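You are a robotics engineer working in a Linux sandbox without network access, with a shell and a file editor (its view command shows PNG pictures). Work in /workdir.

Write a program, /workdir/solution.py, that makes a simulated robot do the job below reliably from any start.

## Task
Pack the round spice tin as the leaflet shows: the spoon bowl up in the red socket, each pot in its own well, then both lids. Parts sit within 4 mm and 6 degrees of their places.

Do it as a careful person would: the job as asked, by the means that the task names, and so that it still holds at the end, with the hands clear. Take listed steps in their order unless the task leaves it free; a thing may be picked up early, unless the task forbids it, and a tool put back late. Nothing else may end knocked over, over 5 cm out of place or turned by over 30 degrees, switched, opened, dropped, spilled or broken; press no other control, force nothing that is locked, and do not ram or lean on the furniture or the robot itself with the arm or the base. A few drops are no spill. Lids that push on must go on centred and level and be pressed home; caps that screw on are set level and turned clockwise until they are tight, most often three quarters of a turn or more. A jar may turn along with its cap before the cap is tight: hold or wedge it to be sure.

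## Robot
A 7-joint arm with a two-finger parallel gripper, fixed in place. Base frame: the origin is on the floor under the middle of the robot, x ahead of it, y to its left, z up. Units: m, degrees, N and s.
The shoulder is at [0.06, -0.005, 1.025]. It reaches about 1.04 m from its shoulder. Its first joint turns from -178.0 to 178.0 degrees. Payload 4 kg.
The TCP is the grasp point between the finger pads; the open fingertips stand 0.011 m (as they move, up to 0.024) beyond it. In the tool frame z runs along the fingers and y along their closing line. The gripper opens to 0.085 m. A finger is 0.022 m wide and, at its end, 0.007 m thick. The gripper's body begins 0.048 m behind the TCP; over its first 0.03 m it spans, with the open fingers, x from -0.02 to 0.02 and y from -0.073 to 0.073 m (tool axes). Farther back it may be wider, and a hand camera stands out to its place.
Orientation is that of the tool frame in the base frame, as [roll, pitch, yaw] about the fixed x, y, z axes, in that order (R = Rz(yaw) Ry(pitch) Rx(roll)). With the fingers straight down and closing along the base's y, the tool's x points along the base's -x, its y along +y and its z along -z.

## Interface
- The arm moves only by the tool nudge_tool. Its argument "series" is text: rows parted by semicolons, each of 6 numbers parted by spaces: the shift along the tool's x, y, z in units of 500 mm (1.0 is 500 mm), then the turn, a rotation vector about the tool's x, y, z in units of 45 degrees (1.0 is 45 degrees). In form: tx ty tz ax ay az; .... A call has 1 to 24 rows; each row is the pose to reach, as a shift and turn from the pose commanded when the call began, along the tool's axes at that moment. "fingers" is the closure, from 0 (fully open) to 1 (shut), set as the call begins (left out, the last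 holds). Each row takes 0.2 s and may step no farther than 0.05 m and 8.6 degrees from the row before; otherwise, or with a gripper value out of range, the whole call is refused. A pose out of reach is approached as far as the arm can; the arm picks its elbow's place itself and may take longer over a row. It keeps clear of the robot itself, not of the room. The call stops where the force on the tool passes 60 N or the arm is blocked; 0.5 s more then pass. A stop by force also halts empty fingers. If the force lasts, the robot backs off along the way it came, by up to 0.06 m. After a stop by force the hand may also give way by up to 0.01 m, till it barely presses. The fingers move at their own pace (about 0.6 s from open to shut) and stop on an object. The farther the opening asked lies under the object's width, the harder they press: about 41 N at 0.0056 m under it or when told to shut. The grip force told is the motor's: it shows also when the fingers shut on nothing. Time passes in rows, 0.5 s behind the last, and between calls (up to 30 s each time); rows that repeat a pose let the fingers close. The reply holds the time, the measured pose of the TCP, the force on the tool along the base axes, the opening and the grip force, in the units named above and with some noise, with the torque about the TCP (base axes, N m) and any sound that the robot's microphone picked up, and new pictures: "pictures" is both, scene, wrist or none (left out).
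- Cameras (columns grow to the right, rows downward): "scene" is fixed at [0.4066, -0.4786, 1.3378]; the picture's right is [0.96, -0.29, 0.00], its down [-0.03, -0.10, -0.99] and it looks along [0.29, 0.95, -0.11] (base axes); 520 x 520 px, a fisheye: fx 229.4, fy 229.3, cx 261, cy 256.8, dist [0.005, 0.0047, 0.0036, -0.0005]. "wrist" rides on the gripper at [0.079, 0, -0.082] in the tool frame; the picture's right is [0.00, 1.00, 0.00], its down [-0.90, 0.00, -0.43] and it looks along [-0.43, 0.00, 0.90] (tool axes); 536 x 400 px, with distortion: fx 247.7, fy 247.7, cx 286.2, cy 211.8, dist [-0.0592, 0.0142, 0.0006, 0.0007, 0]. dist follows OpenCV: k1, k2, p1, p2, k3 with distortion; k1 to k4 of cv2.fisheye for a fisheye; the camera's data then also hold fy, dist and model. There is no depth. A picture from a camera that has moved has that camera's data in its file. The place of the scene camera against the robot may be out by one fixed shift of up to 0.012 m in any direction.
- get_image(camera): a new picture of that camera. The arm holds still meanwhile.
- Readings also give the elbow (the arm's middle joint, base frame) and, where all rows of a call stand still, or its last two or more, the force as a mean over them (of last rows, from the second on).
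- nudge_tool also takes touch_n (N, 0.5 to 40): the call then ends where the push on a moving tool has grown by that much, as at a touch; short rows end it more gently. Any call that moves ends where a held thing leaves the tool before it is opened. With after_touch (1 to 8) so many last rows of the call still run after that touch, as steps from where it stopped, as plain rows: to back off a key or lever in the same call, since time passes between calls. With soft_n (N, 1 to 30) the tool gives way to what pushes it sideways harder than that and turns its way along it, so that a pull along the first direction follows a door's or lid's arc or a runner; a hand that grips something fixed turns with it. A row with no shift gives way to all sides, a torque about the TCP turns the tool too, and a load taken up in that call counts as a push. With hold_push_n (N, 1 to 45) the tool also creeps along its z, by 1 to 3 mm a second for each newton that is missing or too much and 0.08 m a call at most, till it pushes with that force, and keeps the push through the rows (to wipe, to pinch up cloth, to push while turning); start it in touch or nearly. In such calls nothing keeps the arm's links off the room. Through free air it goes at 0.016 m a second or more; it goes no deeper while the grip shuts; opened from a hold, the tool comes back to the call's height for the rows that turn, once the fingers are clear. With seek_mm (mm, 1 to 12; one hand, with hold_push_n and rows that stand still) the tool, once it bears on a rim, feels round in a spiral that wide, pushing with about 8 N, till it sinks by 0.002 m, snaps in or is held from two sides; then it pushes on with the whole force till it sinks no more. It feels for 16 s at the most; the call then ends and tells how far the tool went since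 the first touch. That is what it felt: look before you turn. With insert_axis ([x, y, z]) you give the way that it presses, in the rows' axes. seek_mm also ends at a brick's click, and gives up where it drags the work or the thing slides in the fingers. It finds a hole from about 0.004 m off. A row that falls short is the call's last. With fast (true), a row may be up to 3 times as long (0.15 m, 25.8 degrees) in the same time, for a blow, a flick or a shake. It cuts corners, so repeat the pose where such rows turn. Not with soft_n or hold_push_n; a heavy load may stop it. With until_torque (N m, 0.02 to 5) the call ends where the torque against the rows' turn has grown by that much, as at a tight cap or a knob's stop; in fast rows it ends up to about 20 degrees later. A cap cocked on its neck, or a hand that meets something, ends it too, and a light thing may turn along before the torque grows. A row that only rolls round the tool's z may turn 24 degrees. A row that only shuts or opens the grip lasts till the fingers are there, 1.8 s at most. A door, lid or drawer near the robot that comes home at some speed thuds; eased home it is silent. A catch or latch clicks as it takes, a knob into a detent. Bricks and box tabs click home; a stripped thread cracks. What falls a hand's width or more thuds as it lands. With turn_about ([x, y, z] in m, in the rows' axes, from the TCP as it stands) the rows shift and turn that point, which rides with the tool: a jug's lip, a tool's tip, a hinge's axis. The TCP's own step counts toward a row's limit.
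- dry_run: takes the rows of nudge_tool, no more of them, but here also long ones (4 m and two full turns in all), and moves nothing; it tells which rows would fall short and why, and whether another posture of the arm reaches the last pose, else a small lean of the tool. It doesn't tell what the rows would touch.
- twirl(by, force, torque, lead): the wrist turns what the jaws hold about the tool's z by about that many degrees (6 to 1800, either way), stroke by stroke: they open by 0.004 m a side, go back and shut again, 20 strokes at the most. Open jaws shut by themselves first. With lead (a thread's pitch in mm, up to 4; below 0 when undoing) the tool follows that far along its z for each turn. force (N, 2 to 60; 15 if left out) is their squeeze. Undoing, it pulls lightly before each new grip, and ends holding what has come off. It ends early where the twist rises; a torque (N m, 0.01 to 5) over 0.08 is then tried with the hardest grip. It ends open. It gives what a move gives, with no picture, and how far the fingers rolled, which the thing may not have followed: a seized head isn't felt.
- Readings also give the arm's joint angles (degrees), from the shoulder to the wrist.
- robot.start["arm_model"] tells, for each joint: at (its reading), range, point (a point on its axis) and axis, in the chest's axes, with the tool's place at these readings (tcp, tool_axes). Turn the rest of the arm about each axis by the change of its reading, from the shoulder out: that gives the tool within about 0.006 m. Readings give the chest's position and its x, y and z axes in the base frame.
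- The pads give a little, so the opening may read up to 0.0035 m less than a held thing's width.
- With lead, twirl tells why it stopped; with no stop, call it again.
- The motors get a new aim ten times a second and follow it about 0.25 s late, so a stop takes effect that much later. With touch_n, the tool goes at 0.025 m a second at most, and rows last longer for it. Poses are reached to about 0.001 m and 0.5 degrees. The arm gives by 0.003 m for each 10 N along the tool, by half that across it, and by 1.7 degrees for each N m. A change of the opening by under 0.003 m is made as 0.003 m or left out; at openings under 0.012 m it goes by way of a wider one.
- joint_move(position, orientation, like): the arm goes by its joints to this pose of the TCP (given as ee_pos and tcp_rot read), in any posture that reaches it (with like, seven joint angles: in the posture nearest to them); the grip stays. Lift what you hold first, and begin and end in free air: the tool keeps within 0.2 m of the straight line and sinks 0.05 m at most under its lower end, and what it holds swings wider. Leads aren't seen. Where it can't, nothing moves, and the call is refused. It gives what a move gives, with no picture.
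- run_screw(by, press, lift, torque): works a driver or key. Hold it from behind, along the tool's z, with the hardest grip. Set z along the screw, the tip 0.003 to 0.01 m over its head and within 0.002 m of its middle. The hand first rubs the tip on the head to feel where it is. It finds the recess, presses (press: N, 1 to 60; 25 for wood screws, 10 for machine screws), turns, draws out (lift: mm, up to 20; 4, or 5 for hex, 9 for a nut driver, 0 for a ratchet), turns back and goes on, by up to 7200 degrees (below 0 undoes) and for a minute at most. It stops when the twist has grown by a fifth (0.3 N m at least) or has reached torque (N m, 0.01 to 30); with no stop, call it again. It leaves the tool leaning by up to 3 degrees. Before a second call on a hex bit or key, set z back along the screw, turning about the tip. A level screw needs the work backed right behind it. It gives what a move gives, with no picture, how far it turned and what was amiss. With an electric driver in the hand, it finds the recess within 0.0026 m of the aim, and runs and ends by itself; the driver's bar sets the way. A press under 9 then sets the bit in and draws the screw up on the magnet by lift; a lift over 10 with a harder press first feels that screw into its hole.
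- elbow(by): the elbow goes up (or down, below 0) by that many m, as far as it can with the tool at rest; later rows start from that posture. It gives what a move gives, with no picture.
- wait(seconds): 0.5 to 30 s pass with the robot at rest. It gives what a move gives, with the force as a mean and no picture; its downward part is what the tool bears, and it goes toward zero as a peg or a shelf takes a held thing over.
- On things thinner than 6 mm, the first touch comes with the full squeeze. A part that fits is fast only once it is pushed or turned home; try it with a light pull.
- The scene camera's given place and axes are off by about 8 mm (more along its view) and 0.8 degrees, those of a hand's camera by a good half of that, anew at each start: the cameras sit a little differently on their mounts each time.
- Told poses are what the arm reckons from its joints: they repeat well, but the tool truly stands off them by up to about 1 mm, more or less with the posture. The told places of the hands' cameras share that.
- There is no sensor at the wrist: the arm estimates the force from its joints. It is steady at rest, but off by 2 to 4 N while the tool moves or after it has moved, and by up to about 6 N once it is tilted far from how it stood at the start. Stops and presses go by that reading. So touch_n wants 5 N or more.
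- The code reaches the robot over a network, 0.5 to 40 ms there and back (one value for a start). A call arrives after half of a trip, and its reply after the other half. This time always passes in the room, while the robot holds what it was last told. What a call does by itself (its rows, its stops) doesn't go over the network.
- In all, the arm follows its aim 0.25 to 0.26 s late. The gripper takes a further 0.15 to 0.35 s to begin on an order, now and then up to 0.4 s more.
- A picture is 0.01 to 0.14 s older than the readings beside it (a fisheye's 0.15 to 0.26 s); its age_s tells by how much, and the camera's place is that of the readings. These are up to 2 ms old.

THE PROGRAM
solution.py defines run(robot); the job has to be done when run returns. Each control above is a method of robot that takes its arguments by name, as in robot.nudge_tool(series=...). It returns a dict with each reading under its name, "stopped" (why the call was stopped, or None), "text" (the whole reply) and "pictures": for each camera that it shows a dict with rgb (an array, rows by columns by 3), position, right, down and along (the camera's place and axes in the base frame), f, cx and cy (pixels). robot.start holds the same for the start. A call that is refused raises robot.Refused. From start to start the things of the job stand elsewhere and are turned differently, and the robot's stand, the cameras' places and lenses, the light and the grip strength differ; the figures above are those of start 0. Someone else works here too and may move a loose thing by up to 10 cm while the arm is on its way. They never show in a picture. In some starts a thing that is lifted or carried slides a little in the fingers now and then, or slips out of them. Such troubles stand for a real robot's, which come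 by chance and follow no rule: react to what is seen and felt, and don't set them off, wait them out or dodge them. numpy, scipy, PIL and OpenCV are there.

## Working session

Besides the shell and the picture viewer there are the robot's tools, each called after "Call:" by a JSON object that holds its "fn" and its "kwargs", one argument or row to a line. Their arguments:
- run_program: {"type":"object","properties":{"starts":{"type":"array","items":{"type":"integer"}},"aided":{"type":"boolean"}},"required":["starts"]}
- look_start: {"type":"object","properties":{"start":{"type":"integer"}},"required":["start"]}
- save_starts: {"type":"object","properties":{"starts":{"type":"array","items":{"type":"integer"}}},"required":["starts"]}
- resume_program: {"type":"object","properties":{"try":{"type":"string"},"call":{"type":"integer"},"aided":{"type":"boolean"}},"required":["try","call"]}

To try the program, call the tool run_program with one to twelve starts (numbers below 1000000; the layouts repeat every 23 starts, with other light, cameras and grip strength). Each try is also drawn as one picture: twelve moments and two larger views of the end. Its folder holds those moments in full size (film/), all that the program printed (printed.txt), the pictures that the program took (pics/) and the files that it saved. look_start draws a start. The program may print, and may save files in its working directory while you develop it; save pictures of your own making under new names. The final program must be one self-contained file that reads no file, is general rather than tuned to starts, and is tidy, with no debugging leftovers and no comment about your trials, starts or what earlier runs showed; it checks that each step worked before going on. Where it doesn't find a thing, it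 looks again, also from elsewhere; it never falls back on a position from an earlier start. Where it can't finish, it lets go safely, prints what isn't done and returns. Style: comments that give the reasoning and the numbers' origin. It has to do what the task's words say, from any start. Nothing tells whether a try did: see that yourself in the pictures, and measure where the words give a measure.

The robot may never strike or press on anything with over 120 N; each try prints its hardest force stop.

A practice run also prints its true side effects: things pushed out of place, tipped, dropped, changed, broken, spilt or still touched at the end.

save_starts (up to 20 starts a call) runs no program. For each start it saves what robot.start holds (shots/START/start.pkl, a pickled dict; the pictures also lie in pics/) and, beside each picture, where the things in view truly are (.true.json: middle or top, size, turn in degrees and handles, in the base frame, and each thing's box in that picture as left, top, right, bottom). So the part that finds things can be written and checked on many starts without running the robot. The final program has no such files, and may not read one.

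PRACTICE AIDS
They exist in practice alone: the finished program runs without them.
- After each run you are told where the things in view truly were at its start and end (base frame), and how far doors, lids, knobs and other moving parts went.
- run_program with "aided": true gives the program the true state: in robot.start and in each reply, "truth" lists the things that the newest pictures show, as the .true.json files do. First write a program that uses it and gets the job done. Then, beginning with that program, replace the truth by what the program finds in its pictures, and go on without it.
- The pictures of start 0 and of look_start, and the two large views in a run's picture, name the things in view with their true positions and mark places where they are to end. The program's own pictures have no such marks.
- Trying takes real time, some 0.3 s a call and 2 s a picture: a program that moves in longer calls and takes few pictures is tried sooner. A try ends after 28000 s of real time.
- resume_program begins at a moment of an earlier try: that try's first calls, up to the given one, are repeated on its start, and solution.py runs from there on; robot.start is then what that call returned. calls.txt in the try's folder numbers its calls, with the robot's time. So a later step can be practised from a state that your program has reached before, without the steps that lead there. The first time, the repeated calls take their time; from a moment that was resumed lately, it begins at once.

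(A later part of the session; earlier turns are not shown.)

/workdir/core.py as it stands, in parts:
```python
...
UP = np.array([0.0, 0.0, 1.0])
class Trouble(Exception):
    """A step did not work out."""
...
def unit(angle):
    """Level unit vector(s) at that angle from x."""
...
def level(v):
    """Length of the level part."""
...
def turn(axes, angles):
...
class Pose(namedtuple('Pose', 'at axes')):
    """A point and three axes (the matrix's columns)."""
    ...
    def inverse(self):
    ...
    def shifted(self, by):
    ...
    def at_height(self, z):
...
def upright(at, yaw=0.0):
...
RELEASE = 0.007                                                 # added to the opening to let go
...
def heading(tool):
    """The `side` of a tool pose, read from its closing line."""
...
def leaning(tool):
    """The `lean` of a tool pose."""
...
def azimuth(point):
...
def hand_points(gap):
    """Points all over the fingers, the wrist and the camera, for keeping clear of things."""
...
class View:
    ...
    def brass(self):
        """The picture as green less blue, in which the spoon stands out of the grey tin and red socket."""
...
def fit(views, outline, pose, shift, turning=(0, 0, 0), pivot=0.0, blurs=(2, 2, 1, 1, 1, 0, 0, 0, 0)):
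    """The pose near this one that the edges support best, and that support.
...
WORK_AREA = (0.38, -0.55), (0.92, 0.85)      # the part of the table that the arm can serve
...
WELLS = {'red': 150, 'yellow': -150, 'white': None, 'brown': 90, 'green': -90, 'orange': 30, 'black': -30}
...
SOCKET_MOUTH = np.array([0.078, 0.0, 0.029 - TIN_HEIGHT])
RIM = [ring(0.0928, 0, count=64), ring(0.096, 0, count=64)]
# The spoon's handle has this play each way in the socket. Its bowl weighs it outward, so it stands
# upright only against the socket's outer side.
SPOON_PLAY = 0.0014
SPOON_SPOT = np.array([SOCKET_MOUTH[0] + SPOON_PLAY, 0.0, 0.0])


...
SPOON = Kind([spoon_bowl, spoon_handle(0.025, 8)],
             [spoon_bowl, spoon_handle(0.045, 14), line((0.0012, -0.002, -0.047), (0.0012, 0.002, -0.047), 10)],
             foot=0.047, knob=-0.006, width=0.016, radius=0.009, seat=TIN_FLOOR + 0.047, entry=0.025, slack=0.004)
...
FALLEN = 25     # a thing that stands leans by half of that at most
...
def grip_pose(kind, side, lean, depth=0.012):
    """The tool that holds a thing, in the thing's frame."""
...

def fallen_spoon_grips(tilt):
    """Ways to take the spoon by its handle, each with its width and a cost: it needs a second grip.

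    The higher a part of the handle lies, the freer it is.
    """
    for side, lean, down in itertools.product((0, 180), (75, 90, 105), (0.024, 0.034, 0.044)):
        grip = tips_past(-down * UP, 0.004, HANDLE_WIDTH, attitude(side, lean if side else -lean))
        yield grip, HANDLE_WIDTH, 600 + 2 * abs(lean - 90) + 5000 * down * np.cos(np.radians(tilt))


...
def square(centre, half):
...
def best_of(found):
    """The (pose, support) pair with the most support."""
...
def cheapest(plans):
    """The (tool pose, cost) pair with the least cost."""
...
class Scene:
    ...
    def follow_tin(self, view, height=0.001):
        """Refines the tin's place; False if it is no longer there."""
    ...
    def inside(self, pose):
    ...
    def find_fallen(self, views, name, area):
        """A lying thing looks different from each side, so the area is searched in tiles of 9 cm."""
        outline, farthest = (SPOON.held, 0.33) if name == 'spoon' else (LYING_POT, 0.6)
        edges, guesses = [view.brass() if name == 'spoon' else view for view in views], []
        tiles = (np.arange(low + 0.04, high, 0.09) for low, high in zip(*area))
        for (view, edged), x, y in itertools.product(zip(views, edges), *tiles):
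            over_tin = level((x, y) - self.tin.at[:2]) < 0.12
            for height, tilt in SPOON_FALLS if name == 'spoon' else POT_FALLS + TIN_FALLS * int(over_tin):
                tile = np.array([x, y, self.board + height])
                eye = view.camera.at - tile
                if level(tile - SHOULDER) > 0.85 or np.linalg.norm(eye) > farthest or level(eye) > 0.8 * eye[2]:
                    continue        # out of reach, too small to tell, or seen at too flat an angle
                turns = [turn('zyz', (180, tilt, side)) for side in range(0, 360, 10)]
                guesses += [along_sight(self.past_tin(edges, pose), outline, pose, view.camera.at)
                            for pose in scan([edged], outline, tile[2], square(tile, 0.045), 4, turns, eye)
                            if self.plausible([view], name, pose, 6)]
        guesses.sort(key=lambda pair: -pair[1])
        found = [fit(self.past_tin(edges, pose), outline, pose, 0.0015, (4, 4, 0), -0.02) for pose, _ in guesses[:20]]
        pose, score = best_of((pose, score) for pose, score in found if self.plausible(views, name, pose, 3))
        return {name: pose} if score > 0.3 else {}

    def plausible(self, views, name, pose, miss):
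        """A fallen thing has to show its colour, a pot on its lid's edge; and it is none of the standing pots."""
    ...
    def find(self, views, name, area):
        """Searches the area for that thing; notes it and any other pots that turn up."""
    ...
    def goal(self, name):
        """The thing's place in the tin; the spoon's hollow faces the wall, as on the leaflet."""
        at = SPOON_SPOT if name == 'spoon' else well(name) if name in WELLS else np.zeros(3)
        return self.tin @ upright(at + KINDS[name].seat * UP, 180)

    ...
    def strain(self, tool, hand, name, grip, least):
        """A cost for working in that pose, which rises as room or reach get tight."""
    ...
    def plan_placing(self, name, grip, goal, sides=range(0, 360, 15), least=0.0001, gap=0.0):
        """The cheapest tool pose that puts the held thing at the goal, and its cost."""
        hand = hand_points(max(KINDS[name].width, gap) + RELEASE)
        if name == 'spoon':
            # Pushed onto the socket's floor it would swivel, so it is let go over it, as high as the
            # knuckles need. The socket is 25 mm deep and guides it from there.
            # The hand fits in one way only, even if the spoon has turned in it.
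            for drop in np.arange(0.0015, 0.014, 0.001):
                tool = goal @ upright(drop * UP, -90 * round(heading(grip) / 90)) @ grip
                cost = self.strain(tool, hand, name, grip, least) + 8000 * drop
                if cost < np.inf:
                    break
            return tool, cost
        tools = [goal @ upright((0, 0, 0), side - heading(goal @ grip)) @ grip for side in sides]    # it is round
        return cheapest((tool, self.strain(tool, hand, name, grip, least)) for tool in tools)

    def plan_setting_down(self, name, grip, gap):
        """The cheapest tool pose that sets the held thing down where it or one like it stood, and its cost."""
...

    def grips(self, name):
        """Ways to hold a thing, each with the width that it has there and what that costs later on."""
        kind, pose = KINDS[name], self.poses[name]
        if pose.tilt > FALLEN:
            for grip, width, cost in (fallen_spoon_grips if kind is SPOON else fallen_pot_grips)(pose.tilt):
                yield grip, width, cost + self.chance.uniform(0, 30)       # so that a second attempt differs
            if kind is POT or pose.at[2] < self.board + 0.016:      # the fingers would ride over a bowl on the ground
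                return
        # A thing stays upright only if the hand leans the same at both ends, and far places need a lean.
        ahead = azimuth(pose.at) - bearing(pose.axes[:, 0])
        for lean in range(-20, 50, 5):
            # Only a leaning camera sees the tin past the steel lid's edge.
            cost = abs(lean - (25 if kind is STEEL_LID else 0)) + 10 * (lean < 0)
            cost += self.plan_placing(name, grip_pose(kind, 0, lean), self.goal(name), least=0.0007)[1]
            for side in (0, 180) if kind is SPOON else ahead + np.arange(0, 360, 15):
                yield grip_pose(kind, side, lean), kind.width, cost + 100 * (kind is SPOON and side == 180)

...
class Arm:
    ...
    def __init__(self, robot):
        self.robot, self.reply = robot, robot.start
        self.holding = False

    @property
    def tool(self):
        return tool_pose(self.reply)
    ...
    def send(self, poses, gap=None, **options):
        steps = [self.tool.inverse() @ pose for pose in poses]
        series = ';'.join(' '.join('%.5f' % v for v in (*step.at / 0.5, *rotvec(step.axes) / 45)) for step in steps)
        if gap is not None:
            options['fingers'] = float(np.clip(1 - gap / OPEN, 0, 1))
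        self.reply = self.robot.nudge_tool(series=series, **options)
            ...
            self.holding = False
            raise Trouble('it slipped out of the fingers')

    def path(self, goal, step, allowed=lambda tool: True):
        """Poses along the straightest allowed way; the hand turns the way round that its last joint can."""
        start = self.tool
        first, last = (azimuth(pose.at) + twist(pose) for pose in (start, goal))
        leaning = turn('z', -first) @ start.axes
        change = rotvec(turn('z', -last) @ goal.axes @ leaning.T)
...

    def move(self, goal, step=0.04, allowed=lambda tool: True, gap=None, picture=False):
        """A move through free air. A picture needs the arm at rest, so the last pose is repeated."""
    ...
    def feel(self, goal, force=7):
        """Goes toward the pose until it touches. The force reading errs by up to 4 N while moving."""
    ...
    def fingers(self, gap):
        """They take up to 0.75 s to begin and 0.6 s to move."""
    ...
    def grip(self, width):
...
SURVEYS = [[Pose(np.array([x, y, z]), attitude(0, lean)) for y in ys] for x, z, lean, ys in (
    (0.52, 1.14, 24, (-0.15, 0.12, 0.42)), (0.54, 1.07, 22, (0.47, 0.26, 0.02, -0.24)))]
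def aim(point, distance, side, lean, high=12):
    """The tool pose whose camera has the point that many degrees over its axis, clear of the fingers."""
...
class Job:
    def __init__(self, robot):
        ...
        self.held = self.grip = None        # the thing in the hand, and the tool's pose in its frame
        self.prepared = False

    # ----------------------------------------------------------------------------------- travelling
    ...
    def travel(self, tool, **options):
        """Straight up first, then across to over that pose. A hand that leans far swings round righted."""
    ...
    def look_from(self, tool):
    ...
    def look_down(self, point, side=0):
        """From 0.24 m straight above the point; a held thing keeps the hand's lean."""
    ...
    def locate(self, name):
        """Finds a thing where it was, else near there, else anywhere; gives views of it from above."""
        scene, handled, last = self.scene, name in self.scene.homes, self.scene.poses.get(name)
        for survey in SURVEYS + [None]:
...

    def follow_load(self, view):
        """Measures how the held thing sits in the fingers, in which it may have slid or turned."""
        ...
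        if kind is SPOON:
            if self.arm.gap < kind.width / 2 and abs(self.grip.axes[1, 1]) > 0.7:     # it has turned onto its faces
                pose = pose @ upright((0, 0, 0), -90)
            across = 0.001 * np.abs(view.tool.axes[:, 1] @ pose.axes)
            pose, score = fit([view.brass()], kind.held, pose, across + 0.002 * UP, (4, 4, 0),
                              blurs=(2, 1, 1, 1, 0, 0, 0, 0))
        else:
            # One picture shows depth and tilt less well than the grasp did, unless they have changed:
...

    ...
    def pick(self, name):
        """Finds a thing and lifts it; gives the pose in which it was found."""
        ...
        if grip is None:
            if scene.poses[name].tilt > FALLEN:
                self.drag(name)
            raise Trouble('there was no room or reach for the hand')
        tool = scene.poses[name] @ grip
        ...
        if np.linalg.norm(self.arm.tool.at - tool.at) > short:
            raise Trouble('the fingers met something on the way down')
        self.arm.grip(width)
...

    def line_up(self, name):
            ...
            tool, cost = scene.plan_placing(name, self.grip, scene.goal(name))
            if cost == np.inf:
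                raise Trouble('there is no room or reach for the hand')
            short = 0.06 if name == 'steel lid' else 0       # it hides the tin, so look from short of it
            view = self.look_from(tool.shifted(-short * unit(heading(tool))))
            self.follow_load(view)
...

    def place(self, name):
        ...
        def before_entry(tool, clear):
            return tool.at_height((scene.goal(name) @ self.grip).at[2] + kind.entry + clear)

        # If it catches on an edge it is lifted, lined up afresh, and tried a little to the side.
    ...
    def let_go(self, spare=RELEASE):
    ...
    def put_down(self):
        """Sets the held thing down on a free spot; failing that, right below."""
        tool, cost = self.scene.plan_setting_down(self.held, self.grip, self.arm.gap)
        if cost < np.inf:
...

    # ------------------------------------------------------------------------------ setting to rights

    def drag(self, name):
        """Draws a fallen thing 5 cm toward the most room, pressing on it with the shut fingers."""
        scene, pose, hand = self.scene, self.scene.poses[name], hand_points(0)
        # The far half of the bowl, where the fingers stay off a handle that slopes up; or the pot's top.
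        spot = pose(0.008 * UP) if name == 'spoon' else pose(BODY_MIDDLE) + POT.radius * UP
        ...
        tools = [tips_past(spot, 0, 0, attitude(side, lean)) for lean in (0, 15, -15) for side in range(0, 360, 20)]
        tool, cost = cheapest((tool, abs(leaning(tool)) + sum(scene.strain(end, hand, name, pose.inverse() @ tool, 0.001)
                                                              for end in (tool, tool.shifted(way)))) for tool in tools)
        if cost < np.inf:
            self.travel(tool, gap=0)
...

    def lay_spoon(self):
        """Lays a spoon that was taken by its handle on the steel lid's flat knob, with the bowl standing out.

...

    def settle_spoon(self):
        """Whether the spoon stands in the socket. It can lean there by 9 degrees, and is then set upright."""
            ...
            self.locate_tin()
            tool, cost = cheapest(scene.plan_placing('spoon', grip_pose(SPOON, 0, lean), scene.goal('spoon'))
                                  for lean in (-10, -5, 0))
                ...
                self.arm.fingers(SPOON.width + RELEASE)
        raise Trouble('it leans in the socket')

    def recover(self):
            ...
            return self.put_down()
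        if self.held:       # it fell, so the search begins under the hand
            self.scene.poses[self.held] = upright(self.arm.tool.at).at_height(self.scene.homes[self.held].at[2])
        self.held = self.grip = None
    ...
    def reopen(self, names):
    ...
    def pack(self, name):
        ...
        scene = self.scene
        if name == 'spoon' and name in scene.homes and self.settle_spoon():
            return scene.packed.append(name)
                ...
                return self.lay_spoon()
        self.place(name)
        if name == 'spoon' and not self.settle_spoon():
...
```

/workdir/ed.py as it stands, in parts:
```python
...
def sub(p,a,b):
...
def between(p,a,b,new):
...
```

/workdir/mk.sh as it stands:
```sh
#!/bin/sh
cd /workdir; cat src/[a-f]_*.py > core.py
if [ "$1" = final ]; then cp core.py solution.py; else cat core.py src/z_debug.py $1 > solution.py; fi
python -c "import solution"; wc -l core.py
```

```bash
cd /workdir && cat t46.py && cat x_spoon.py && cat src/z_debug.py && cat rl.py && timeout 500 python t46.py 2>&1 | tail -40
```

```text
from rl import *
import re
for nm,R in runs('025','029_start44','029_start48','024'):
    txt=open(R.dir+'/full.txt').read().split('\n'); last=None; prev=None
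    for l in txt:
        m=re.match(r'(\d+) ',l)
        if m: last=int(m.group(1))
        if 'find_fallen spoon [' in l:
            t=R.truth(last)[TN['spoon']]; key=tuple(t['centre'])
            if key==prev: continue
            prev=key
            vs=[R.view(n) for n in [m for m in R.pics if m<=last][-3:]]; c=np.array(t['centre']); out=[]
            for flip in (180,0):
                best=[]
                for side in range(0,360,5):
                    A=turn('zyz',(flip,t['tilt'],side)); p=Pose(c+A@np.array([0.0006,0,0.018]),A); best.append((p,support(vs,SPOON.held,p,blur=1)[0]))
                p0=best_of(best)[0]
                for V in (vs,[v.brass() for v in vs]):
                    p,s=fit(V,SPOON.held,p0,0.0015,(4,4,0),-0.02); out.append('%.2f t%.0f dz%.1f'%(s,p.tilt,1000*(p((-0.0006,0,-0.018))-c)[2]))
            rest=R.truth(last).get('spoon rest')
            print(nm,last,'z %.0f tilt %d'%(1000*(c[2]-0.789),t['tilt']),'up:',out[:2],'down:',out[2:], 'from rest %.0f at %.0f'%(1000*level(p.at-rest['centre']),(bearing(p.at-rest['centre'])-rest['yaw'])%90) if t['tilt']>85 and c[2]>0.808 else '')
def _until(job, name, n=5):
    for k in range(n):
        try:
            job.pack(name)
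            if name in job.scene.packed: return k + 1
            t = _T[_TN[name]]; print('laid', t['centre'], t['tilt'])
        except (Trouble, job.arm.robot.Refused) as e:
            print(name, e)
            try: job.recover()
            except Trouble as e: print('recover', e); job.recover()
    return 0
def _run(robot):
    job = Job(robot); job.prepare(); sc = job.scene
    rng = np.random.default_rng(int(job.mount.at[0] * 1e7) % 100000)
    for k in range(4):
        n = _until(job, 'spoon', 8)
        print('RES', k, 'attempts', n, _spoon(job), 'tin', _T[_TN['tin']]['centre'][:2])
        if not n or k == 3: break
        sc.packed.clear()
        tool = cheapest(sc.plan_placing('spoon', grip_pose(SPOON, 0, lean), sc.goal('spoon')) for lean in (-10, -5, 0))[0]
        job.travel(tool, gap=0.023); job.arm.feel(tool, 10); job.arm.fingers(0); job.arm.holding = False
        job.held, job.grip = 'spoon', sc.goal('spoon').inverse() @ job.arm.tool
        f = 0 if rng.random() < 0.4 else rng.uniform(0.05, 0.9)
        h = sc.homes['spoon']
        at = h.at * (1 - f) + f * sc.goal('spoon').at + np.r_[rng.normal(0, 0.002, 2), 0]
        at[2] = h.at[2] + (0.1 if f else rng.uniform(0.025, 0.07))
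        t = Pose(at, attitude(rng.uniform(-30, 30), 0) @ job.grip.axes.T) @ job.grip
        try: job.travel(t); job.arm.move(t, allowed=reachable)
        except Trouble as e: print('own', e)
        job.arm.fingers(0.03); job.arm.fingers(0); job.recover()
        c = np.array(_T[_TN['spoon']]['centre'])
        print('fell', 'r %.0f rest %.0f z %.0f' % (1000 * level(c - sc.tin.at), 1000 * level(c - h.at), 1000 * (c[2] - 0.789)), _T[_TN['spoon']]['tilt'])


# ---- development wrapper (not part of the final program)
import pickle as _pk, traceback as _tb, time as _time
_TN = {'spoon': 'brass spice spoon', 'clear lid': 'clear inner lid', 'steel lid': 'steel tin lid', 'tin': 'round spice tin', **{c: c + ' spice pot' for c in WELLS}}
_LOG, _T, _F = [], {}, []
class _Rob:
    def __init__(s, r): s.r = r; s.start = r.start; s.Refused = r.Refused
    def __getattr__(s, k):
        def f(**kw):
            rep = getattr(s.r, k)(**kw)
            import inspect
            where = '>'.join(fr.function for fr in inspect.stack(0)[1:12][::-1] if fr.function not in ('w', 'run', '_run', 'send', '<listcomp>', '<module>', '_run_code', '_run_module_as_main', 'travel', 'look_from', 'pack', 'attempt', '<genexpr>'))
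            keep = dict(rep)
            if rep.get('pictures'): keep['pictures'] = {c: {**p, 'rgb': cv2.imencode('.png', np.asarray(p['rgb'], np.uint8), [16, 1])[1]} for c, p in rep['pictures'].items()}
            _LOG.append((k, kw, keep, where))
            _T.update({t['name']: t for t in rep.get('truth', [])})
            _F.append('%d %s t%.1f %s gap%.1f F%s %s %s %s' % (len(_LOG), where, rep.get('time_s', 0), rep.get('ee_pos'), 1000 * rep.get('finger_gap', 0), rep.get('force'), rep.get('stopped') or '', rep.get('sound', ''), 'PIC' if rep.get('pictures') else ''))
            return rep
        return f
def _err(name, pose, foot):
    t = _T.get(_TN[name])
    if not t or 'foot_top_z' not in t: return ''
    mid = pose((0, 0, t['size'][2] / 2 - foot))
    return '%s tilt %.0f/%d' % (np.round((mid - t['centre']) * 1000, 1), pose.tilt, t['tilt'])
def _watch(cls, fn, after):
    old = getattr(cls, fn)
    def w(self, *a, **k):
        r = old(self, *a, **k); _F.append('   %s %s' % (fn, after(self, r, *a))); return r
    setattr(cls, fn, w)
_watch(Scene, 'confirm', lambda s, r, v, n: '%s %s %s' % (n, r, _err(n, s.poses[n], KINDS[n].foot)))
_watch(Scene, 'find', lambda s, r, v, n, a: '%s %s %s' % (n, r, _err(n, s.poses[n], KINDS[n].foot) if n in s.poses else ''))
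_watch(Scene, 'follow_tin', lambda s, r, *a: '%s %s' % (r, _err('tin', s.tin, TIN_HEIGHT)))
_watch(Scene, 'orient_tin', lambda s, r, *a: '%s %s yaw %.1f/%s' % (r, _err('tin', s.tin, TIN_HEIGHT), wrap(bearing(s.tin.axes[:, 0]) + 90), _T.get(_TN['tin'], {}).get('yaw')))
_watch(Scene, 'plan_grasp', lambda s, r, n: '%s lean %.0f twist %.0f gap %.3f' % (n, leaning(r[0]), twist(s.poses[n] @ r[0]), r[2]) if r[0] else 'None')
_watch(Job, 'follow_load', lambda s, r, v: '%s %s %s' % (s.held, r, _err(s.held, v.tool @ s.grip.inverse(), KINDS[s.held].foot)))
_watch(Scene, 'seated', lambda s, r, v, n: '%s %s' % (n, r))
def _spoon(s):
    t = _T.get(_TN['spoon'])
    if not t: return ''
    q = s.scene.tin.inverse()(t['centre']) * 1000
    return 'x %.1f y %.1f tilt %d yaw %.0f' % (q[0] - 78, q[1], t['tilt'], wrap(t['yaw'] - bearing(s.scene.tin.axes[:, 0]) - 90))
_watch(Job, 'settle_spoon', lambda s, r: '%s %s' % (r, _spoon(s)))
_watch(Scene, 'find_fallen', lambda s, r, v, n, a: '%s %s' % (n, _err(n, r[n], KINDS[n].foot) if r else None))
_fit = fit
def fit(views, outline, pose, *a, **k):
    r = _fit(views, outline, pose, *a, **k)
    import sys
    who = sys._getframe(1).f_code.co_name
    if who in ('confirm', 'follow_tin', 'orient_tin', 'follow_load', 'seated', 'settle_spoon'):
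        _F.append('      fit %s %.2f %s %s' % (who, r[1], np.round((pose.inverse() @ r[0]).at * 1000, 1), np.round(rotvec((pose.inverse() @ r[0]).axes), 1)))
    return r
_print = print
def print(*a):
    _F.append('PRINT ' + ' '.join(map(str, a))); _print('[%d]' % len(_LOG), *a)
_run = run
def run(robot):
    try: _run(_Rob(robot))
    except Exception: print(_tb.format_exc()[-900:])
    finally:
        if getattr(robot, 'replay', False) is not True:
            _pk.dump(({k: v for k, v in robot.start.items() if k != 'pictures'}, _LOG), open('log.pkl', 'wb')); open('full.txt', 'w').write('\n'.join(_F) + '\n')
"""helpers on new-style logs"""
import pickle,glob,cv2,numpy as np
from core import *
from mont import mont
np.set_printoptions(precision=2,suppress=True,linewidth=200)
TN = {'spoon': 'brass spice spoon', 'clear lid': 'clear inner lid', 'steel lid': 'steel tin lid', 'tin': 'round spice tin', **{c: c + ' spice pot' for c in WELLS}}
class Run:
    def __init__(s,name):
        s.dir=sorted(glob.glob('/workdir/runs/%s'%name) or glob.glob('/workdir/runs/%s*'%name))[0]; s.start,s.L=pickle.load(open(s.dir+'/log.pkl','rb')); s.pics=[i+1 for i,l in enumerate(s.L) if l[2].get('pictures')]; s._m=None
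    def reply(s,n):
        r=dict(s.L[n-1][2]); r['pictures']={c:{**p,'rgb':cv2.imdecode(p['rgb'],1)} for c,p in r['pictures'].items()}; return r
    def where(s,n): return s.L[n-1][3]
    def calib(s):
        if s._m is None:
            import os
            f=s.dir+'/mount.pkl'
            if os.path.exists(f): a,b,s.white=pickle.load(open(f,'rb')); s._m=Pose(a,b)
            else:
                I=upright((0,0,0)); w=View(s.reply(s.pics[0]),I).white
                s._m=calibrate([View(s.reply(n),I,w) for n in s.pics[:10]])[0]; s.white=w; pickle.dump((s._m.at,s._m.axes,w),open(f,'wb'))
        return s._m
    def view(s,n): return View(s.reply(n),s.calib(),s.white)
    def truth(s,n):
        T={}
        for l in s.L[:n]: T.update({t['name']:t for t in l[2].get('truth',[])})
        return T
    def tpose(s,n,name):
        t=s.truth(n)[TN[name]]; foot=TIN_HEIGHT if name=='tin' else KINDS[name].foot
        return upright(np.array(t['centre'])+(foot-t['size'][2]/2)*UP,t.get('yaw',0)+(-90 if name=='tin' else 90))
def draw(v,items=(),k=2,gain=True):
    im=v.image.astype(np.float32)
    if gain: im=255*np.clip(im/np.percentile(im,99),0,1)**0.8
    im=cv2.resize(im.astype(np.uint8),None,fx=k,fy=k,interpolation=cv2.INTER_CUBIC)
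    for j,(ol,p) in enumerate(items):
        for u in v.project(p(trace(ol,p.inverse()(v.camera.at))[0])): cv2.circle(im,tuple(np.round((u+.5)*k-.5).astype(int).tolist()),1,[(255,0,255),(0,255,0),(0,255,255),(255,255,0)][j%4],-1)
    return im
def save(ims,out,cols=2):
    h=max(i.shape[0] for i in ims); w=max(i.shape[1] for i in ims); rows=-(-len(ims)//cols); M=np.zeros((rows*h,cols*w,3),np.uint8)
    for j,i in enumerate(ims): M[j//cols*h:j//cols*h+i.shape[0],j%cols*w:j%cols*w+i.shape[1]]=i
    cv2.imwrite(out,M[...,::-1])
def runs(*prefixes):
    for d in sorted(sum([glob.glob('/workdir/runs/%s*'%a) for a in prefixes],[])): yield d.split('/')[-1],Run(d.split('/')[-1])
024_start4 111 z 24 tilt 90 up: ['0.47 t91 dz-0.2', '0.63 t91 dz-0.4'] down: ['0.45 t96 dz-0.3', '0.60 t95 dz-0.2'] from rest 35 at 43
024_start4 145 z 14 tilt 113 up: ['0.55 t114 dz-0.9', '0.59 t115 dz-1.4'] down: ['0.55 t118 dz-0.7', '0.59 t119 dz-1.1'] 
024_start4 179 z 14 tilt 113 up: ['0.57 t113 dz-0.7', '0.61 t115 dz-1.2'] down: ['0.56 t118 dz-0.3', '0.60 t119 dz-0.9'] 
024_start4 209 z 15 tilt 117 up: ['0.55 t116 dz-0.4', '0.60 t119 dz-0.9'] down: ['0.54 t121 dz-0.1', '0.59 t123 dz-0.5'] 
024_start4 224 z 15 tilt 116 up: ['0.57 t116 dz-0.4', '0.54 t116 dz-1.5'] down: ['0.56 t120 dz0.0', '0.54 t121 dz-1.1'] 
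024_start9 45 z 17 tilt 120 up: ['0.55 t122 dz-1.1', '0.63 t120 dz-1.4'] down: ['0.52 t126 dz-0.9', '0.64 t125 dz-1.2'] 
024_start9 62 z 16 tilt 118 up: ['0.58 t119 dz-0.8', '0.62 t119 dz-1.1'] down: ['0.55 t124 dz-0.7', '0.61 t124 dz-0.9'] 
024_start9 79 z 15 tilt 117 up: ['0.57 t119 dz-0.6', '0.60 t118 dz-0.9'] down: ['0.54 t120 dz0.1', '0.59 t123 dz-0.6'] 
024_start9 95 z 2 tilt 90 up: ['0.55 t91 dz-0.1', '0.68 t91 dz-0.7'] down: ['0.53 t95 dz0.0', '0.65 t96 dz-0.3'] 
024_start9 111 z 2 tilt 90 up: ['0.56 t91 dz0.1', '0.67 t91 dz-0.4'] down: ['0.54 t95 dz0.2', '0.65 t95 dz-0.1'] 
025_start13 77 z 2 tilt 88 up: ['0.63 t87 dz2.0', '0.70 t86 dz1.5'] down: ['0.62 t93 dz2.2', '0.69 t91 dz1.9'] 
025_start13 123 z 23 tilt 90 up: ['0.55 t88 dz2.3', '0.70 t88 dz2.1'] down: ['0.53 t93 dz2.6', '0.68 t93 dz2.3'] from rest 37 at 36
025_start13 141 z 17 tilt 127 up: ['0.41 t126 dz0.3', '0.56 t122 dz0.1'] down: ['0.40 t129 dz0.7', '0.57 t127 dz0.5'] 
025_start13 154 z 15 tilt 123 up: ['0.46 t120 dz0.7', '0.61 t120 dz1.3'] down: ['0.47 t123 dz1.0', '0.62 t125 dz1.7'] 
025_start17 45 z 15 tilt 117 up: ['0.45 t116 dz-0.4', '0.56 t118 dz-1.2'] down: ['0.45 t120 dz0.1', '0.55 t122 dz-1.0'] 
025_start17 80 z 14 tilt 114 up: ['0.56 t116 dz-0.8', '0.62 t115 dz-0.9'] down: ['0.54 t120 dz-0.5', '0.61 t120 dz-0.6'] 
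025_start17 98 z 2 tilt 90 up: ['0.51 t91 dz-0.8', '0.60 t90 dz-0.9'] down: ['0.48 t96 dz-0.9', '0.57 t95 dz-0.7'] 
025_start17 116 z 2 tilt 90 up: ['0.59 t91 dz-0.7', '0.67 t91 dz-1.2'] down: ['0.56 t96 dz-0.5', '0.64 t95 dz-0.9'] 
025_start17 133 z 24 tilt 90 up: ['0.47 t92 dz-1.1', '0.62 t91 dz-1.4'] down: ['0.44 t96 dz-1.3', '0.58 t96 dz-1.1'] from rest 34 at 29
025_start4 55 z 14 tilt 120 up: ['0.44 t113 dz-0.6', '0.58 t116 dz-0.4'] down: ['0.47 t118 dz-0.4', '0.60 t120 dz-0.2'] 
025_start4 89 z 18 tilt 131 up: ['0.43 t126 dz0.3', '0.58 t126 dz-0.4'] down: ['0.46 t132 dz0.4', '0.60 t131 dz0.0'] 
025_start4 102 z 2 tilt 88 up: ['0.52 t87 dz0.6', '0.61 t87 dz0.7'] down: ['0.51 t91 dz1.0', '0.60 t91 dz1.0'] 
025_start4 115 z 2 tilt 88 up: ['0.57 t87 dz1.0', '0.66 t86 dz0.8'] down: ['0.57 t91 dz1.3', '0.66 t91 dz1.1'] 
025_start9 45 z 17 tilt 120 up: ['0.56 t122 dz-0.9', '0.63 t121 dz-1.1'] down: ['0.54 t125 dz-0.7', '0.64 t126 dz-1.0'] 
025_start9 79 z 16 tilt 119 up: ['0.59 t120 dz-0.6', '0.64 t120 dz-1.0'] down: ['0.57 t124 dz-0.2', '0.63 t125 dz-0.7'] 
025_start9 96 z 16 tilt 117 up: ['0.61 t119 dz-1.1', '0.64 t118 dz-1.4'] down: ['0.59 t123 dz-0.9', '0.63 t123 dz-1.1'] 
025_start9 114 z 14 tilt 112 up: ['0.57 t113 dz-1.1', '0.57 t113 dz-1.1'] down: ['0.55 t116 dz-0.6', '0.56 t117 dz-1.7'] 
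025_start9 128 z 2 tilt 90 up: ['0.61 t91 dz-0.5', '0.68 t90 dz-1.2'] down: ['0.58 t96 dz-0.6', '0.65 t95 dz-0.8'] 
029_start44 27 z 17 tilt 105 up: ['0.23 t103 dz-0.3', '0.34 t104 dz-1.5'] down: ['0.23 t106 dz0.4', '0.35 t107 dz-0.5'] 
029_start44 44 z 17 tilt 105 up: ['0.21 t106 dz0.3', '0.31 t101 dz-0.8'] down: ['0.25 t106 dz-1.6', '0.35 t103 dz-0.0'] 
029_start44 57 z 16 tilt 72 up: ['0.38 t73 dz-1.7', '0.42 t72 dz-0.5'] down: ['0.35 t78 dz-1.2', '0.39 t77 dz-0.3'] 
029_start48 27 z 2 tilt 88 up: ['0.61 t86 dz0.9', '0.69 t86 dz0.7'] down: ['0.61 t91 dz1.5', '0.68 t91 dz1.1'] 
029_start48 51 z 23 tilt 90 up: ['0.50 t88 dz1.1', '0.67 t88 dz0.7'] down: ['0.50 t93 dz1.2', '0.67 t93 dz0.9'] from rest 34 at 4
029_start48 65 z 16 tilt 126 up: ['0.43 t122 dz0.2', '0.61 t121 dz-0.5'] down: ['0.47 t125 dz0.3', '0.63 t126 dz-0.2'] 
029_start48 80 z 15 tilt 121 up: ['0.46 t120 dz-0.4', '0.58 t117 dz-0.8'] down: ['0.46 t122 dz-0.1', '0.61 t122 dz-0.6'] 
029_start48 99 z 23 tilt 90 up: ['0.48 t88 dz1.2', '0.66 t87 dz0.8'] down: ['0.48 t93 dz1.6', '0.66 t92 dz1.2'] from rest 34 at 20
029_start48 113 z 2 tilt 88 up: ['0.58 t86 dz1.1', '0.67 t86 dz0.7'] down: ['0.58 t91 dz1.5', '0.68 t90 dz1.0'] 
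029_start48 127 z 2 tilt 88 up: ['0.60 t85 dz1.1', '0.70 t85 dz0.8'] down: ['0.61 t90 dz1.6', '0.71 t90 dz1.1'] 
029_start48 145 z 23 tilt 90 up: ['0.57 t88 dz1.1', '0.66 t88 dz0.8'] down: ['0.54 t92 dz1.2', '0.65 t93 dz0.9'] from rest 33 at 66
029_start48 159 z 2 tilt 88 up: ['0.57 t86 dz1.0', '0.64 t86 dz0.8'] down: ['0.56 t92 dz1.4', '0.63 t91 dz1.1'] 
```

```bash
cd /workdir && for d in runs/030_*; do echo $d; grep -E "PRINT|confirm spoon|find_fallen|settle_spoon (True|False)|plan_grasp|follow_load spoon" $d/full.txt | cut -c1-120 | grep -v "settle_spoon False" | awk '/PRINT laid/{p=8} p>0{print; p--}' ; done
```

```text
runs/030_start13
runs/030_start17
PRINT laid [0.588, -0.3, 0.827] 90
   find_fallen spoon [-0.5  0.3 -1.4] tilt 91/90
   plan_grasp spoon lean -10 twist 30 gap 0.038
   confirm spoon True [-0.4  0.3 -1.3] tilt 91/90
   follow_load spoon True [-1.8 -0.5 -1.2] tilt 1/1
   follow_load spoon True [-1.6 -0.9 -1.4] tilt 1/0
   settle_spoon True x 0.8 y -0.5 tilt 0 yaw -0
PRINT RES 1 attempts 2 x 0.8 y -0.5 tilt 0 yaw -0 tin [0.618, 0.024]
PRINT laid [0.588, -0.299, 0.826] 90
   find_fallen spoon [-0.1  0.2  1.1] tilt 87/90
   plan_grasp spoon lean -10 twist 31 gap 0.038
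   confirm spoon True [0.1 0.1 1.1] tilt 87/90
   follow_load spoon True [2.5 0.3 2.4] tilt 7/1
   follow_load spoon True [0.8 3.4 4. ] tilt 6/7
   follow_load spoon True [0.4 4.2 4.3] tilt 2/12
   follow_load spoon True [-0.3  3.7  3.5] tilt 2/12
runs/030_start44
PRINT laid [0.658, -0.236, 0.826] 90
   find_fallen spoon [0.1 0.1 1.6] tilt 87/90
   plan_grasp spoon lean -10 twist -9 gap 0.038
   confirm spoon True [ 0.  -0.1  1.7] tilt 87/90
   follow_load spoon True [ 1.5 -0.1 -0.8] tilt 1/3
   follow_load spoon True [ 0.9 -1.  -0.8] tilt 0/2
   settle_spoon True x 2.9 y -0.7 tilt 5 yaw 180
PRINT RES 2 attempts 2 x 2.9 y -0.7 tilt 5 yaw 180 tin [0.668, 0.124]
PRINT laid [0.658, -0.237, 0.826] 90
   find_fallen spoon [-0.2  0.7  1.5] tilt 88/90
   plan_grasp spoon lean -10 twist -9 gap 0.038
   confirm spoon True [-0.3  0.6  1.6] tilt 87/90
   follow_load spoon True [ 1.6 -0.9 -0.1] tilt 7/7
   follow_load spoon True [ 2.2 -0.2  0.2] tilt 1/3
   settle_spoon True x 4.0 y -0.6 tilt 7 yaw 177
PRINT RES 3 attempts 2 x 4.0 y -0.6 tilt 7 yaw 177 tin [0.668, 0.124]
runs/030_start48
PRINT laid [0.522, -0.152, 0.827] 90
   find_fallen spoon [-0.4  0.2 -1.7] tilt 91/90
   plan_grasp spoon lean -10 twist 60 gap 0.038
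   confirm spoon True [-0.5  0.2 -1.6] tilt 90/90
   follow_load spoon True [-3.4  0.5  3. ] tilt 3/12
   follow_load spoon True [-2.9  0.4  2.5] tilt 1/13
   follow_load spoon True [0.1 0.8 2.2] tilt 9/11
   follow_load spoon True [-0.1  0.8  3.3] tilt 3/2
PRINT laid [0.522, -0.152, 0.827] 90
   find_fallen spoon [-0.8  0.4 -1.5] tilt 90/90
   plan_grasp spoon lean -10 twist 61 gap 0.038
   confirm spoon True [-0.8  0.5 -1.4] tilt 91/90
   follow_load spoon True [ 0.9  0.9 -2. ] tilt 0/1
   follow_load spoon True [ 1.4  0.5 -1.9] tilt 1/1
   settle_spoon True x 0.6 y 0.1 tilt 2 yaw -0
PRINT RES 2 attempts 2 x 0.6 y 0.1 tilt 2 yaw -0 tin [0.53, 0.195]
PRINT laid [0.522, -0.152, 0.827] 90
   find_fallen spoon [-0.2  0.3 -1.2] tilt 90/90
   plan_grasp spoon lean -10 twist 61 gap 0.038
   confirm spoon True [-0.2  0.3 -1.2] tilt 90/90
   follow_load spoon True [ 0.9  1.  -1.7] tilt 1/1
   follow_load spoon True [ 0.8  0.7 -0.6] tilt 2/1
   settle_spoon True x 1.6 y -0.8 tilt 0 yaw -0
PRINT RES 3 attempts 2 x 1.6 y -0.8 tilt 0 yaw -0 tin [0.53, 0.195]
```

```bash
cd /workdir && cat ed.py && rm -rf src_v6 && cp -r src src_v6 && cat > /tmp/e.py <<'EOF'
from ed import *
A,B,C,D,E,F=['src/'+n+'.py' for n in 'a_base b_vision c_things d_scene e_arm f_job'.split()]
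# --- things
sub(C,'''SPOON_PLAY = 0.0014
SPOON_SPOT = np.array([SOCKET_MOUTH[0] + SPOON_PLAY, 0.0, 0.0])
''','''SPOON_PLAY = 0.0014
''')
sub(C,'''# The spoon's handle has this play each way in the socket. Its bowl weighs it outward, so it stands
# upright only against the socket's outer side.''','''# The spoon's handle has this play each way in the socket. Its bowl weighs it toward the hollow's
# side, so it stands upright only against that side of the socket.''')
sub(C,'''def fallen_spoon_grips(tilt):''','''def spoon_turn(grip):
    """The hand fits into the tin one way only, so a spoon that has turned in it goes in turned by this much."""
    return upright((0, 0, 0), -90 * round(heading(grip) / 90))


def fallen_spoon_grips(tilt):''')
# --- scene
sub(D,'''        return {name: pose} if score > 0.3 else {}

    def plausible''','''        # In the open the spoon scores over 0.5 and a wooden edge up to 0.4.
        return {name: pose} if score > 0.42 or score > 0.3 and (name in WELLS or self.inside(pose)) else {}

    def plausible''')
sub(D,'''        at = SPOON_SPOT if name == 'spoon' else''','''        at = SOCKET_MOUTH * (1, 1, 0) if name == 'spoon' else''')
sub(D,'''            # The hand fits in one way only, even if the spoon has turned in it.
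''','')
sub(D,'''tool = goal @ upright(drop * UP, -90 * round(heading(grip) / 90)) @ grip''','''tool = goal @ spoon_turn(grip) @ upright((-SPOON_PLAY, 0, drop)) @ grip''')
sub(D,'''    def grips(self, name):''','''    def plan_laying(self, grip):
        """The cheapest tool pose that lays the spoon on the steel lid's flat knob, and its cost.

        Up there a hand that leans by 75 degrees can take it by the bowl, as the socket needs. The
        spoon balances about 15 mm from the bowl's middle, which is put 9 mm beyond the knob's edge.
        """
        hand, next_grip = hand_points(SPOON.width + 2 * RELEASE), grip_pose(SPOON, 0, -15)
        top = self.poses['steel lid'].at + 0.025 * UP
        spots = [Pose(top + 0.021 * unit(side), turn('zyz', (180, 90, side))) for side in np.arange(0.0, 360, 10)]
        costs = np.array([self.strain((spot @ grip).shifted(0.008 * UP), hand, 'spoon', grip, 0.001)
                          + self.strain(spot @ next_grip, hand, 'spoon', next_grip, 0.001) for spot in spots])
        # It may turn as it is let go, so the neighbouring directions count.
        return cheapest(zip((spot @ grip for spot in spots), np.roll(costs, 1) + np.roll(costs, -1)))

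    def grips(self, name):''')
# --- arm
sub(E,'''        self.holding = False

    @property
    def tool''','''        self.holding, self.lost_at = False, None

    @property
    def tool''')
sub(E,'''        steps = [self.tool.inverse() @ pose for pose in poses]
''','''        start = self.tool
        steps = [start.inverse() @ pose for pose in poses]
''')
sub(E,'''            self.holding = False
            raise Trouble('it slipped''','''            # The arm comes to a stop about three rows after the loss.
            row = np.argmin([np.linalg.norm(pose.at - self.tool.at) for pose in poses])
            self.holding, self.lost_at = False, ([start] * 3 + poses)[row].at
            raise Trouble('it slipped''')
# --- job
sub(F,'''        self.prepared = False
''','''        self.spoon_turn = upright((0, 0, 0))
        self.prepared = False
''')
between(F,'''        scene, handled, last = self.scene, name in self.scene.homes''','''    def follow_load''','''        scene, last = self.scene, self.scene.poses.get(name)
        lead = last is not None
        for survey in SURVEYS + [None]:
            for _ in range(3):
                if not lead:
                    break
                was = scene.poses[name].at
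                views = [self.look_down(was)]
                if name in scene.homes:     # it may lie at any height and slope, which only slanting looks show
                    lean = -25 if name == 'spoon' else -5
                    views += [self.look_from(aim(was, 0.2, azimuth(was) + side, lean, 8)) for side in (-135, 135)]
                lead = scene.find(views, name, square(was, 0.13))
                if lead and level(scene.poses[name].at - was) < 0.03:
                    return views
            if survey:
                lead = scene.find([self.look_from(tool) for tool in survey], name, WORK_AREA)
        if last:        # the next attempt begins there again
            scene.poses[name] = last
        raise Trouble('it was not found')

''')
sub(F,'''            if self.arm.gap < kind.width / 2 and abs(self.grip.axes[1, 1]) > 0.7:     # it has turned onto its faces
                pose = pose @ upright((0, 0, 0), -90)
            across = 0.001 * np.abs(view.tool.axes[:, 1] @ pose.axes)
            pose, score = fit([view.brass()], kind.held, pose, across + 0.002 * UP, (4, 4, 0),
                              blurs=(2, 1, 1, 1, 0, 0, 0, 0))
''','''            rolled = self.arm.gap < kind.width / 2 and abs(self.grip.axes[1, 1]) > 0.7      # onto its faces
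            poses = [pose @ upright((0, 0, 0), yaw) for yaw in ((90, -90) if rolled else (0,))]
            across = 0.001 * np.abs(view.tool.axes[:, 1] @ poses[0].axes)
            pose, score = best_of(fit([view.brass()], kind.held, pose, across + 0.002 * UP, (4, 4, 0),
                                      blurs=(2, 1, 1, 1, 0, 0, 0, 0)) for pose in poses)
''')
sub(F,'''            if scene.poses[name].tilt > FALLEN:
                self.drag(name)
            raise Trouble('there was no room or reach for the hand')''','''            self.make_room(name)
            raise Trouble('there was no room or reach for the hand')''')
sub(F,'''            raise Trouble('the fingers met something''','''            self.make_room(name)
            raise Trouble('the fingers met something''')
sub(F,'''    def drag(self, name):
        """Draws a fallen thing 5 cm toward the most room, pressing on it with the shut fingers."""
        scene, pose, hand = self.scene, self.scene.poses[name], hand_points(0)
''','''    def make_room(self, name):
        """If the thing has fallen, draws it 5 cm toward the most room, pressing on it with the shut fingers."""
        scene, pose, hand = self.scene, self.scene.poses[name], hand_points(0)
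        if pose.tilt <= FALLEN:
            return
''')
sub(F,'''        tool, cost = cheapest((tool, abs(leaning(tool)) + sum(scene.strain(end, hand, name, pose.inverse() @ tool, 0.001)
                                                              for end in (tool, tool.shifted(way)))) for tool in tools)
''','''        costs = [abs(leaning(tool)) + sum(scene.strain(end, hand, name, pose.inverse() @ tool, 0.001)
                                          for end in (tool, tool.shifted(way))) for tool in tools]
        tool, cost = cheapest(zip(tools, costs))
''')
sub(F,'''            return tool.at_height((scene.goal(name) @ self.grip).at[2] + kind.entry + clear)
''','''            """Over the middle of the opening, in which the spoon ends off to one side."""
            if kind is SPOON:
                tool = tool.shifted(SPOON_PLAY * (tool @ self.grip.inverse()).axes[:, 0])
            return tool.at_height((scene.goal(name) @ self.grip).at[2] + kind.entry + clear)
''')
sub(F,'''                if cost == np.inf:
                    continue
            tool = tool.shifted(np.r_[aside, 0])''','''                if cost == np.inf:
                    continue
                self.spoon_turn = spoon_turn(self.grip)
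            tool = tool.shifted(np.r_[aside, 0])''')
between(F,'''        tool, cost = self.scene.plan_setting_down(self.held''','''    # ------------------------------------------------------------------------------ setting to rights''','''        scene, cost = self.scene, np.inf
        if self.held == 'spoon' and 'steel lid' in scene.poses:
            by_bowl = abs(leaning(self.grip)) < 60
            tool, cost = scene.plan_laying(spoon_turn(self.grip) @ self.grip if by_bowl else self.grip)
            lowest = tool.shifted(-0.003 * UP)      # the spoon would rather swivel than be felt to touch
        if cost == np.inf:
            tool, cost = scene.plan_setting_down(self.held, self.grip, self.arm.gap)
            lowest = (tool if cost < np.inf else self.arm.tool).at_height(scene.board)
        self.travel(lowest)
        self.arm.feel(lowest)
        self.let_go(2 * RELEASE)

''')
between(F,'''    def lay_spoon(self):''','''    def settle_spoon''','')
between(F,'''            tool, cost = cheapest(scene.plan_placing('spoon', grip_pose(SPOON, 0, lean)''','''        raise Trouble('it leans''','''            grips = [self.spoon_turn.inverse() @ grip_pose(SPOON, 0, lean) for lean in (-10, -5, 0)]
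            tool, cost = cheapest(scene.plan_placing('spoon', grip, scene.goal('spoon')) for grip in grips)
            in_tin = scene.tin.inverse() @ tool
            view = self.look_from(tool)
            if not scene.follow_tin(view):
                continue
            centred = scene.goal('spoon') @ self.spoon_turn
            pose, score = best_of(fit([view.brass()], SPOON.outline, centred @ upright((0, 0, 0), yaw),
                                      (0.0012, 0.0012, 0), (4, 4, 10), -0.022) for yaw in (0, 45, 90, -45))
            if score < 0.33:
                return False
            # The socket's mouth lets the bowl stand 2 mm off; each degree of lean adds 0.4 mm.
            if level(pose.at - centred.at) < 0.0037:
                return True
            if tries_left and cost < np.inf:
                # Led back and forth by its bowl, its handle is wiped upright on the socket's sides.
                back = centred.axes[:, 0]
                off = (pose.at - centred.at) @ back + SPOON_PLAY
                tool = (scene.tin @ in_tin).shifted(max(off, 0) * back)
                self.travel(tool, gap=SPOON.width + RELEASE)
                self.arm.move(tool.shifted(0.02 * UP), step=0.025)
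                self.arm.feel(tool, 10)
                self.arm.grip(SPOON.width)
                for bowl in (2 * SPOON_PLAY, 0):
                    self.arm.move(tool.shifted((bowl - off) * back + 0.0015 * UP), step=0.002)
                self.arm.fingers(SPOON.width + RELEASE)
''')
sub(F,'''        if self.held:       # it fell, so the search begins under the hand
            self.scene.poses[self.held] = upright(self.arm.tool.at).at_height''','''        if self.held:       # the search begins where it fell
            self.scene.poses[self.held] = upright(self.arm.lost_at).at_height''')
between(F,'''        if name == 'spoon' and name in scene.homes and self.settle_spoon():''','''        self.place(name)''','''        if name == 'spoon' and name in scene.homes:
            if self.settle_spoon():
                return scene.packed.append(name)
            self.locate('steel lid')        # the spoon may have to be laid on it
        if name == 'clear lid' and name not in scene.homes and not self.settle_spoon():      # before it is covered
            self.reopen(['spoon'])
        tilt = self.pick(name).tilt
        if tilt > FALLEN:
            if name != 'spoon' or abs(leaning(self.grip)) > 60 or abs(tilt - 89) > 5:
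                return self.put_down()
            # The spoon lay level and is held by its bowl. Fitted the wrong way up, it seems to slope by 3 degrees.
            if tilt < 89:
                self.grip = upright((-0.0015, 0, 0), 180) @ self.grip
''')
EOF
PYTHONPATH=. python /tmp/e.py && ./mk.sh x_spoon.py && python -c "import solution" && grep -n "drag\|lay_spoon\|SPOON_SPOT" src/*.py x_*.py
```

```text
import glob
def _f(p,a):
    c=[f for f in sorted(glob.glob('/workdir/src/*.py')) if a in open(f).read()]
    if '/workdir/src/'+p in c: return '/workdir/src/'+p
    assert len(c)==1,(p,a,c); return c[0]
def sub(p,a,b):
    p=_f(p,a); s=open(p).read(); open(p,'w').write(s.replace(a,b))
def between(p,a,b,new):
    p=_f(p,a); s=open(p).read(); i=s.index(a); j=s.index(b,i) if b else len(s); open(p,'w').write(s[:i]+new+s[j:])
1453 core.py
```

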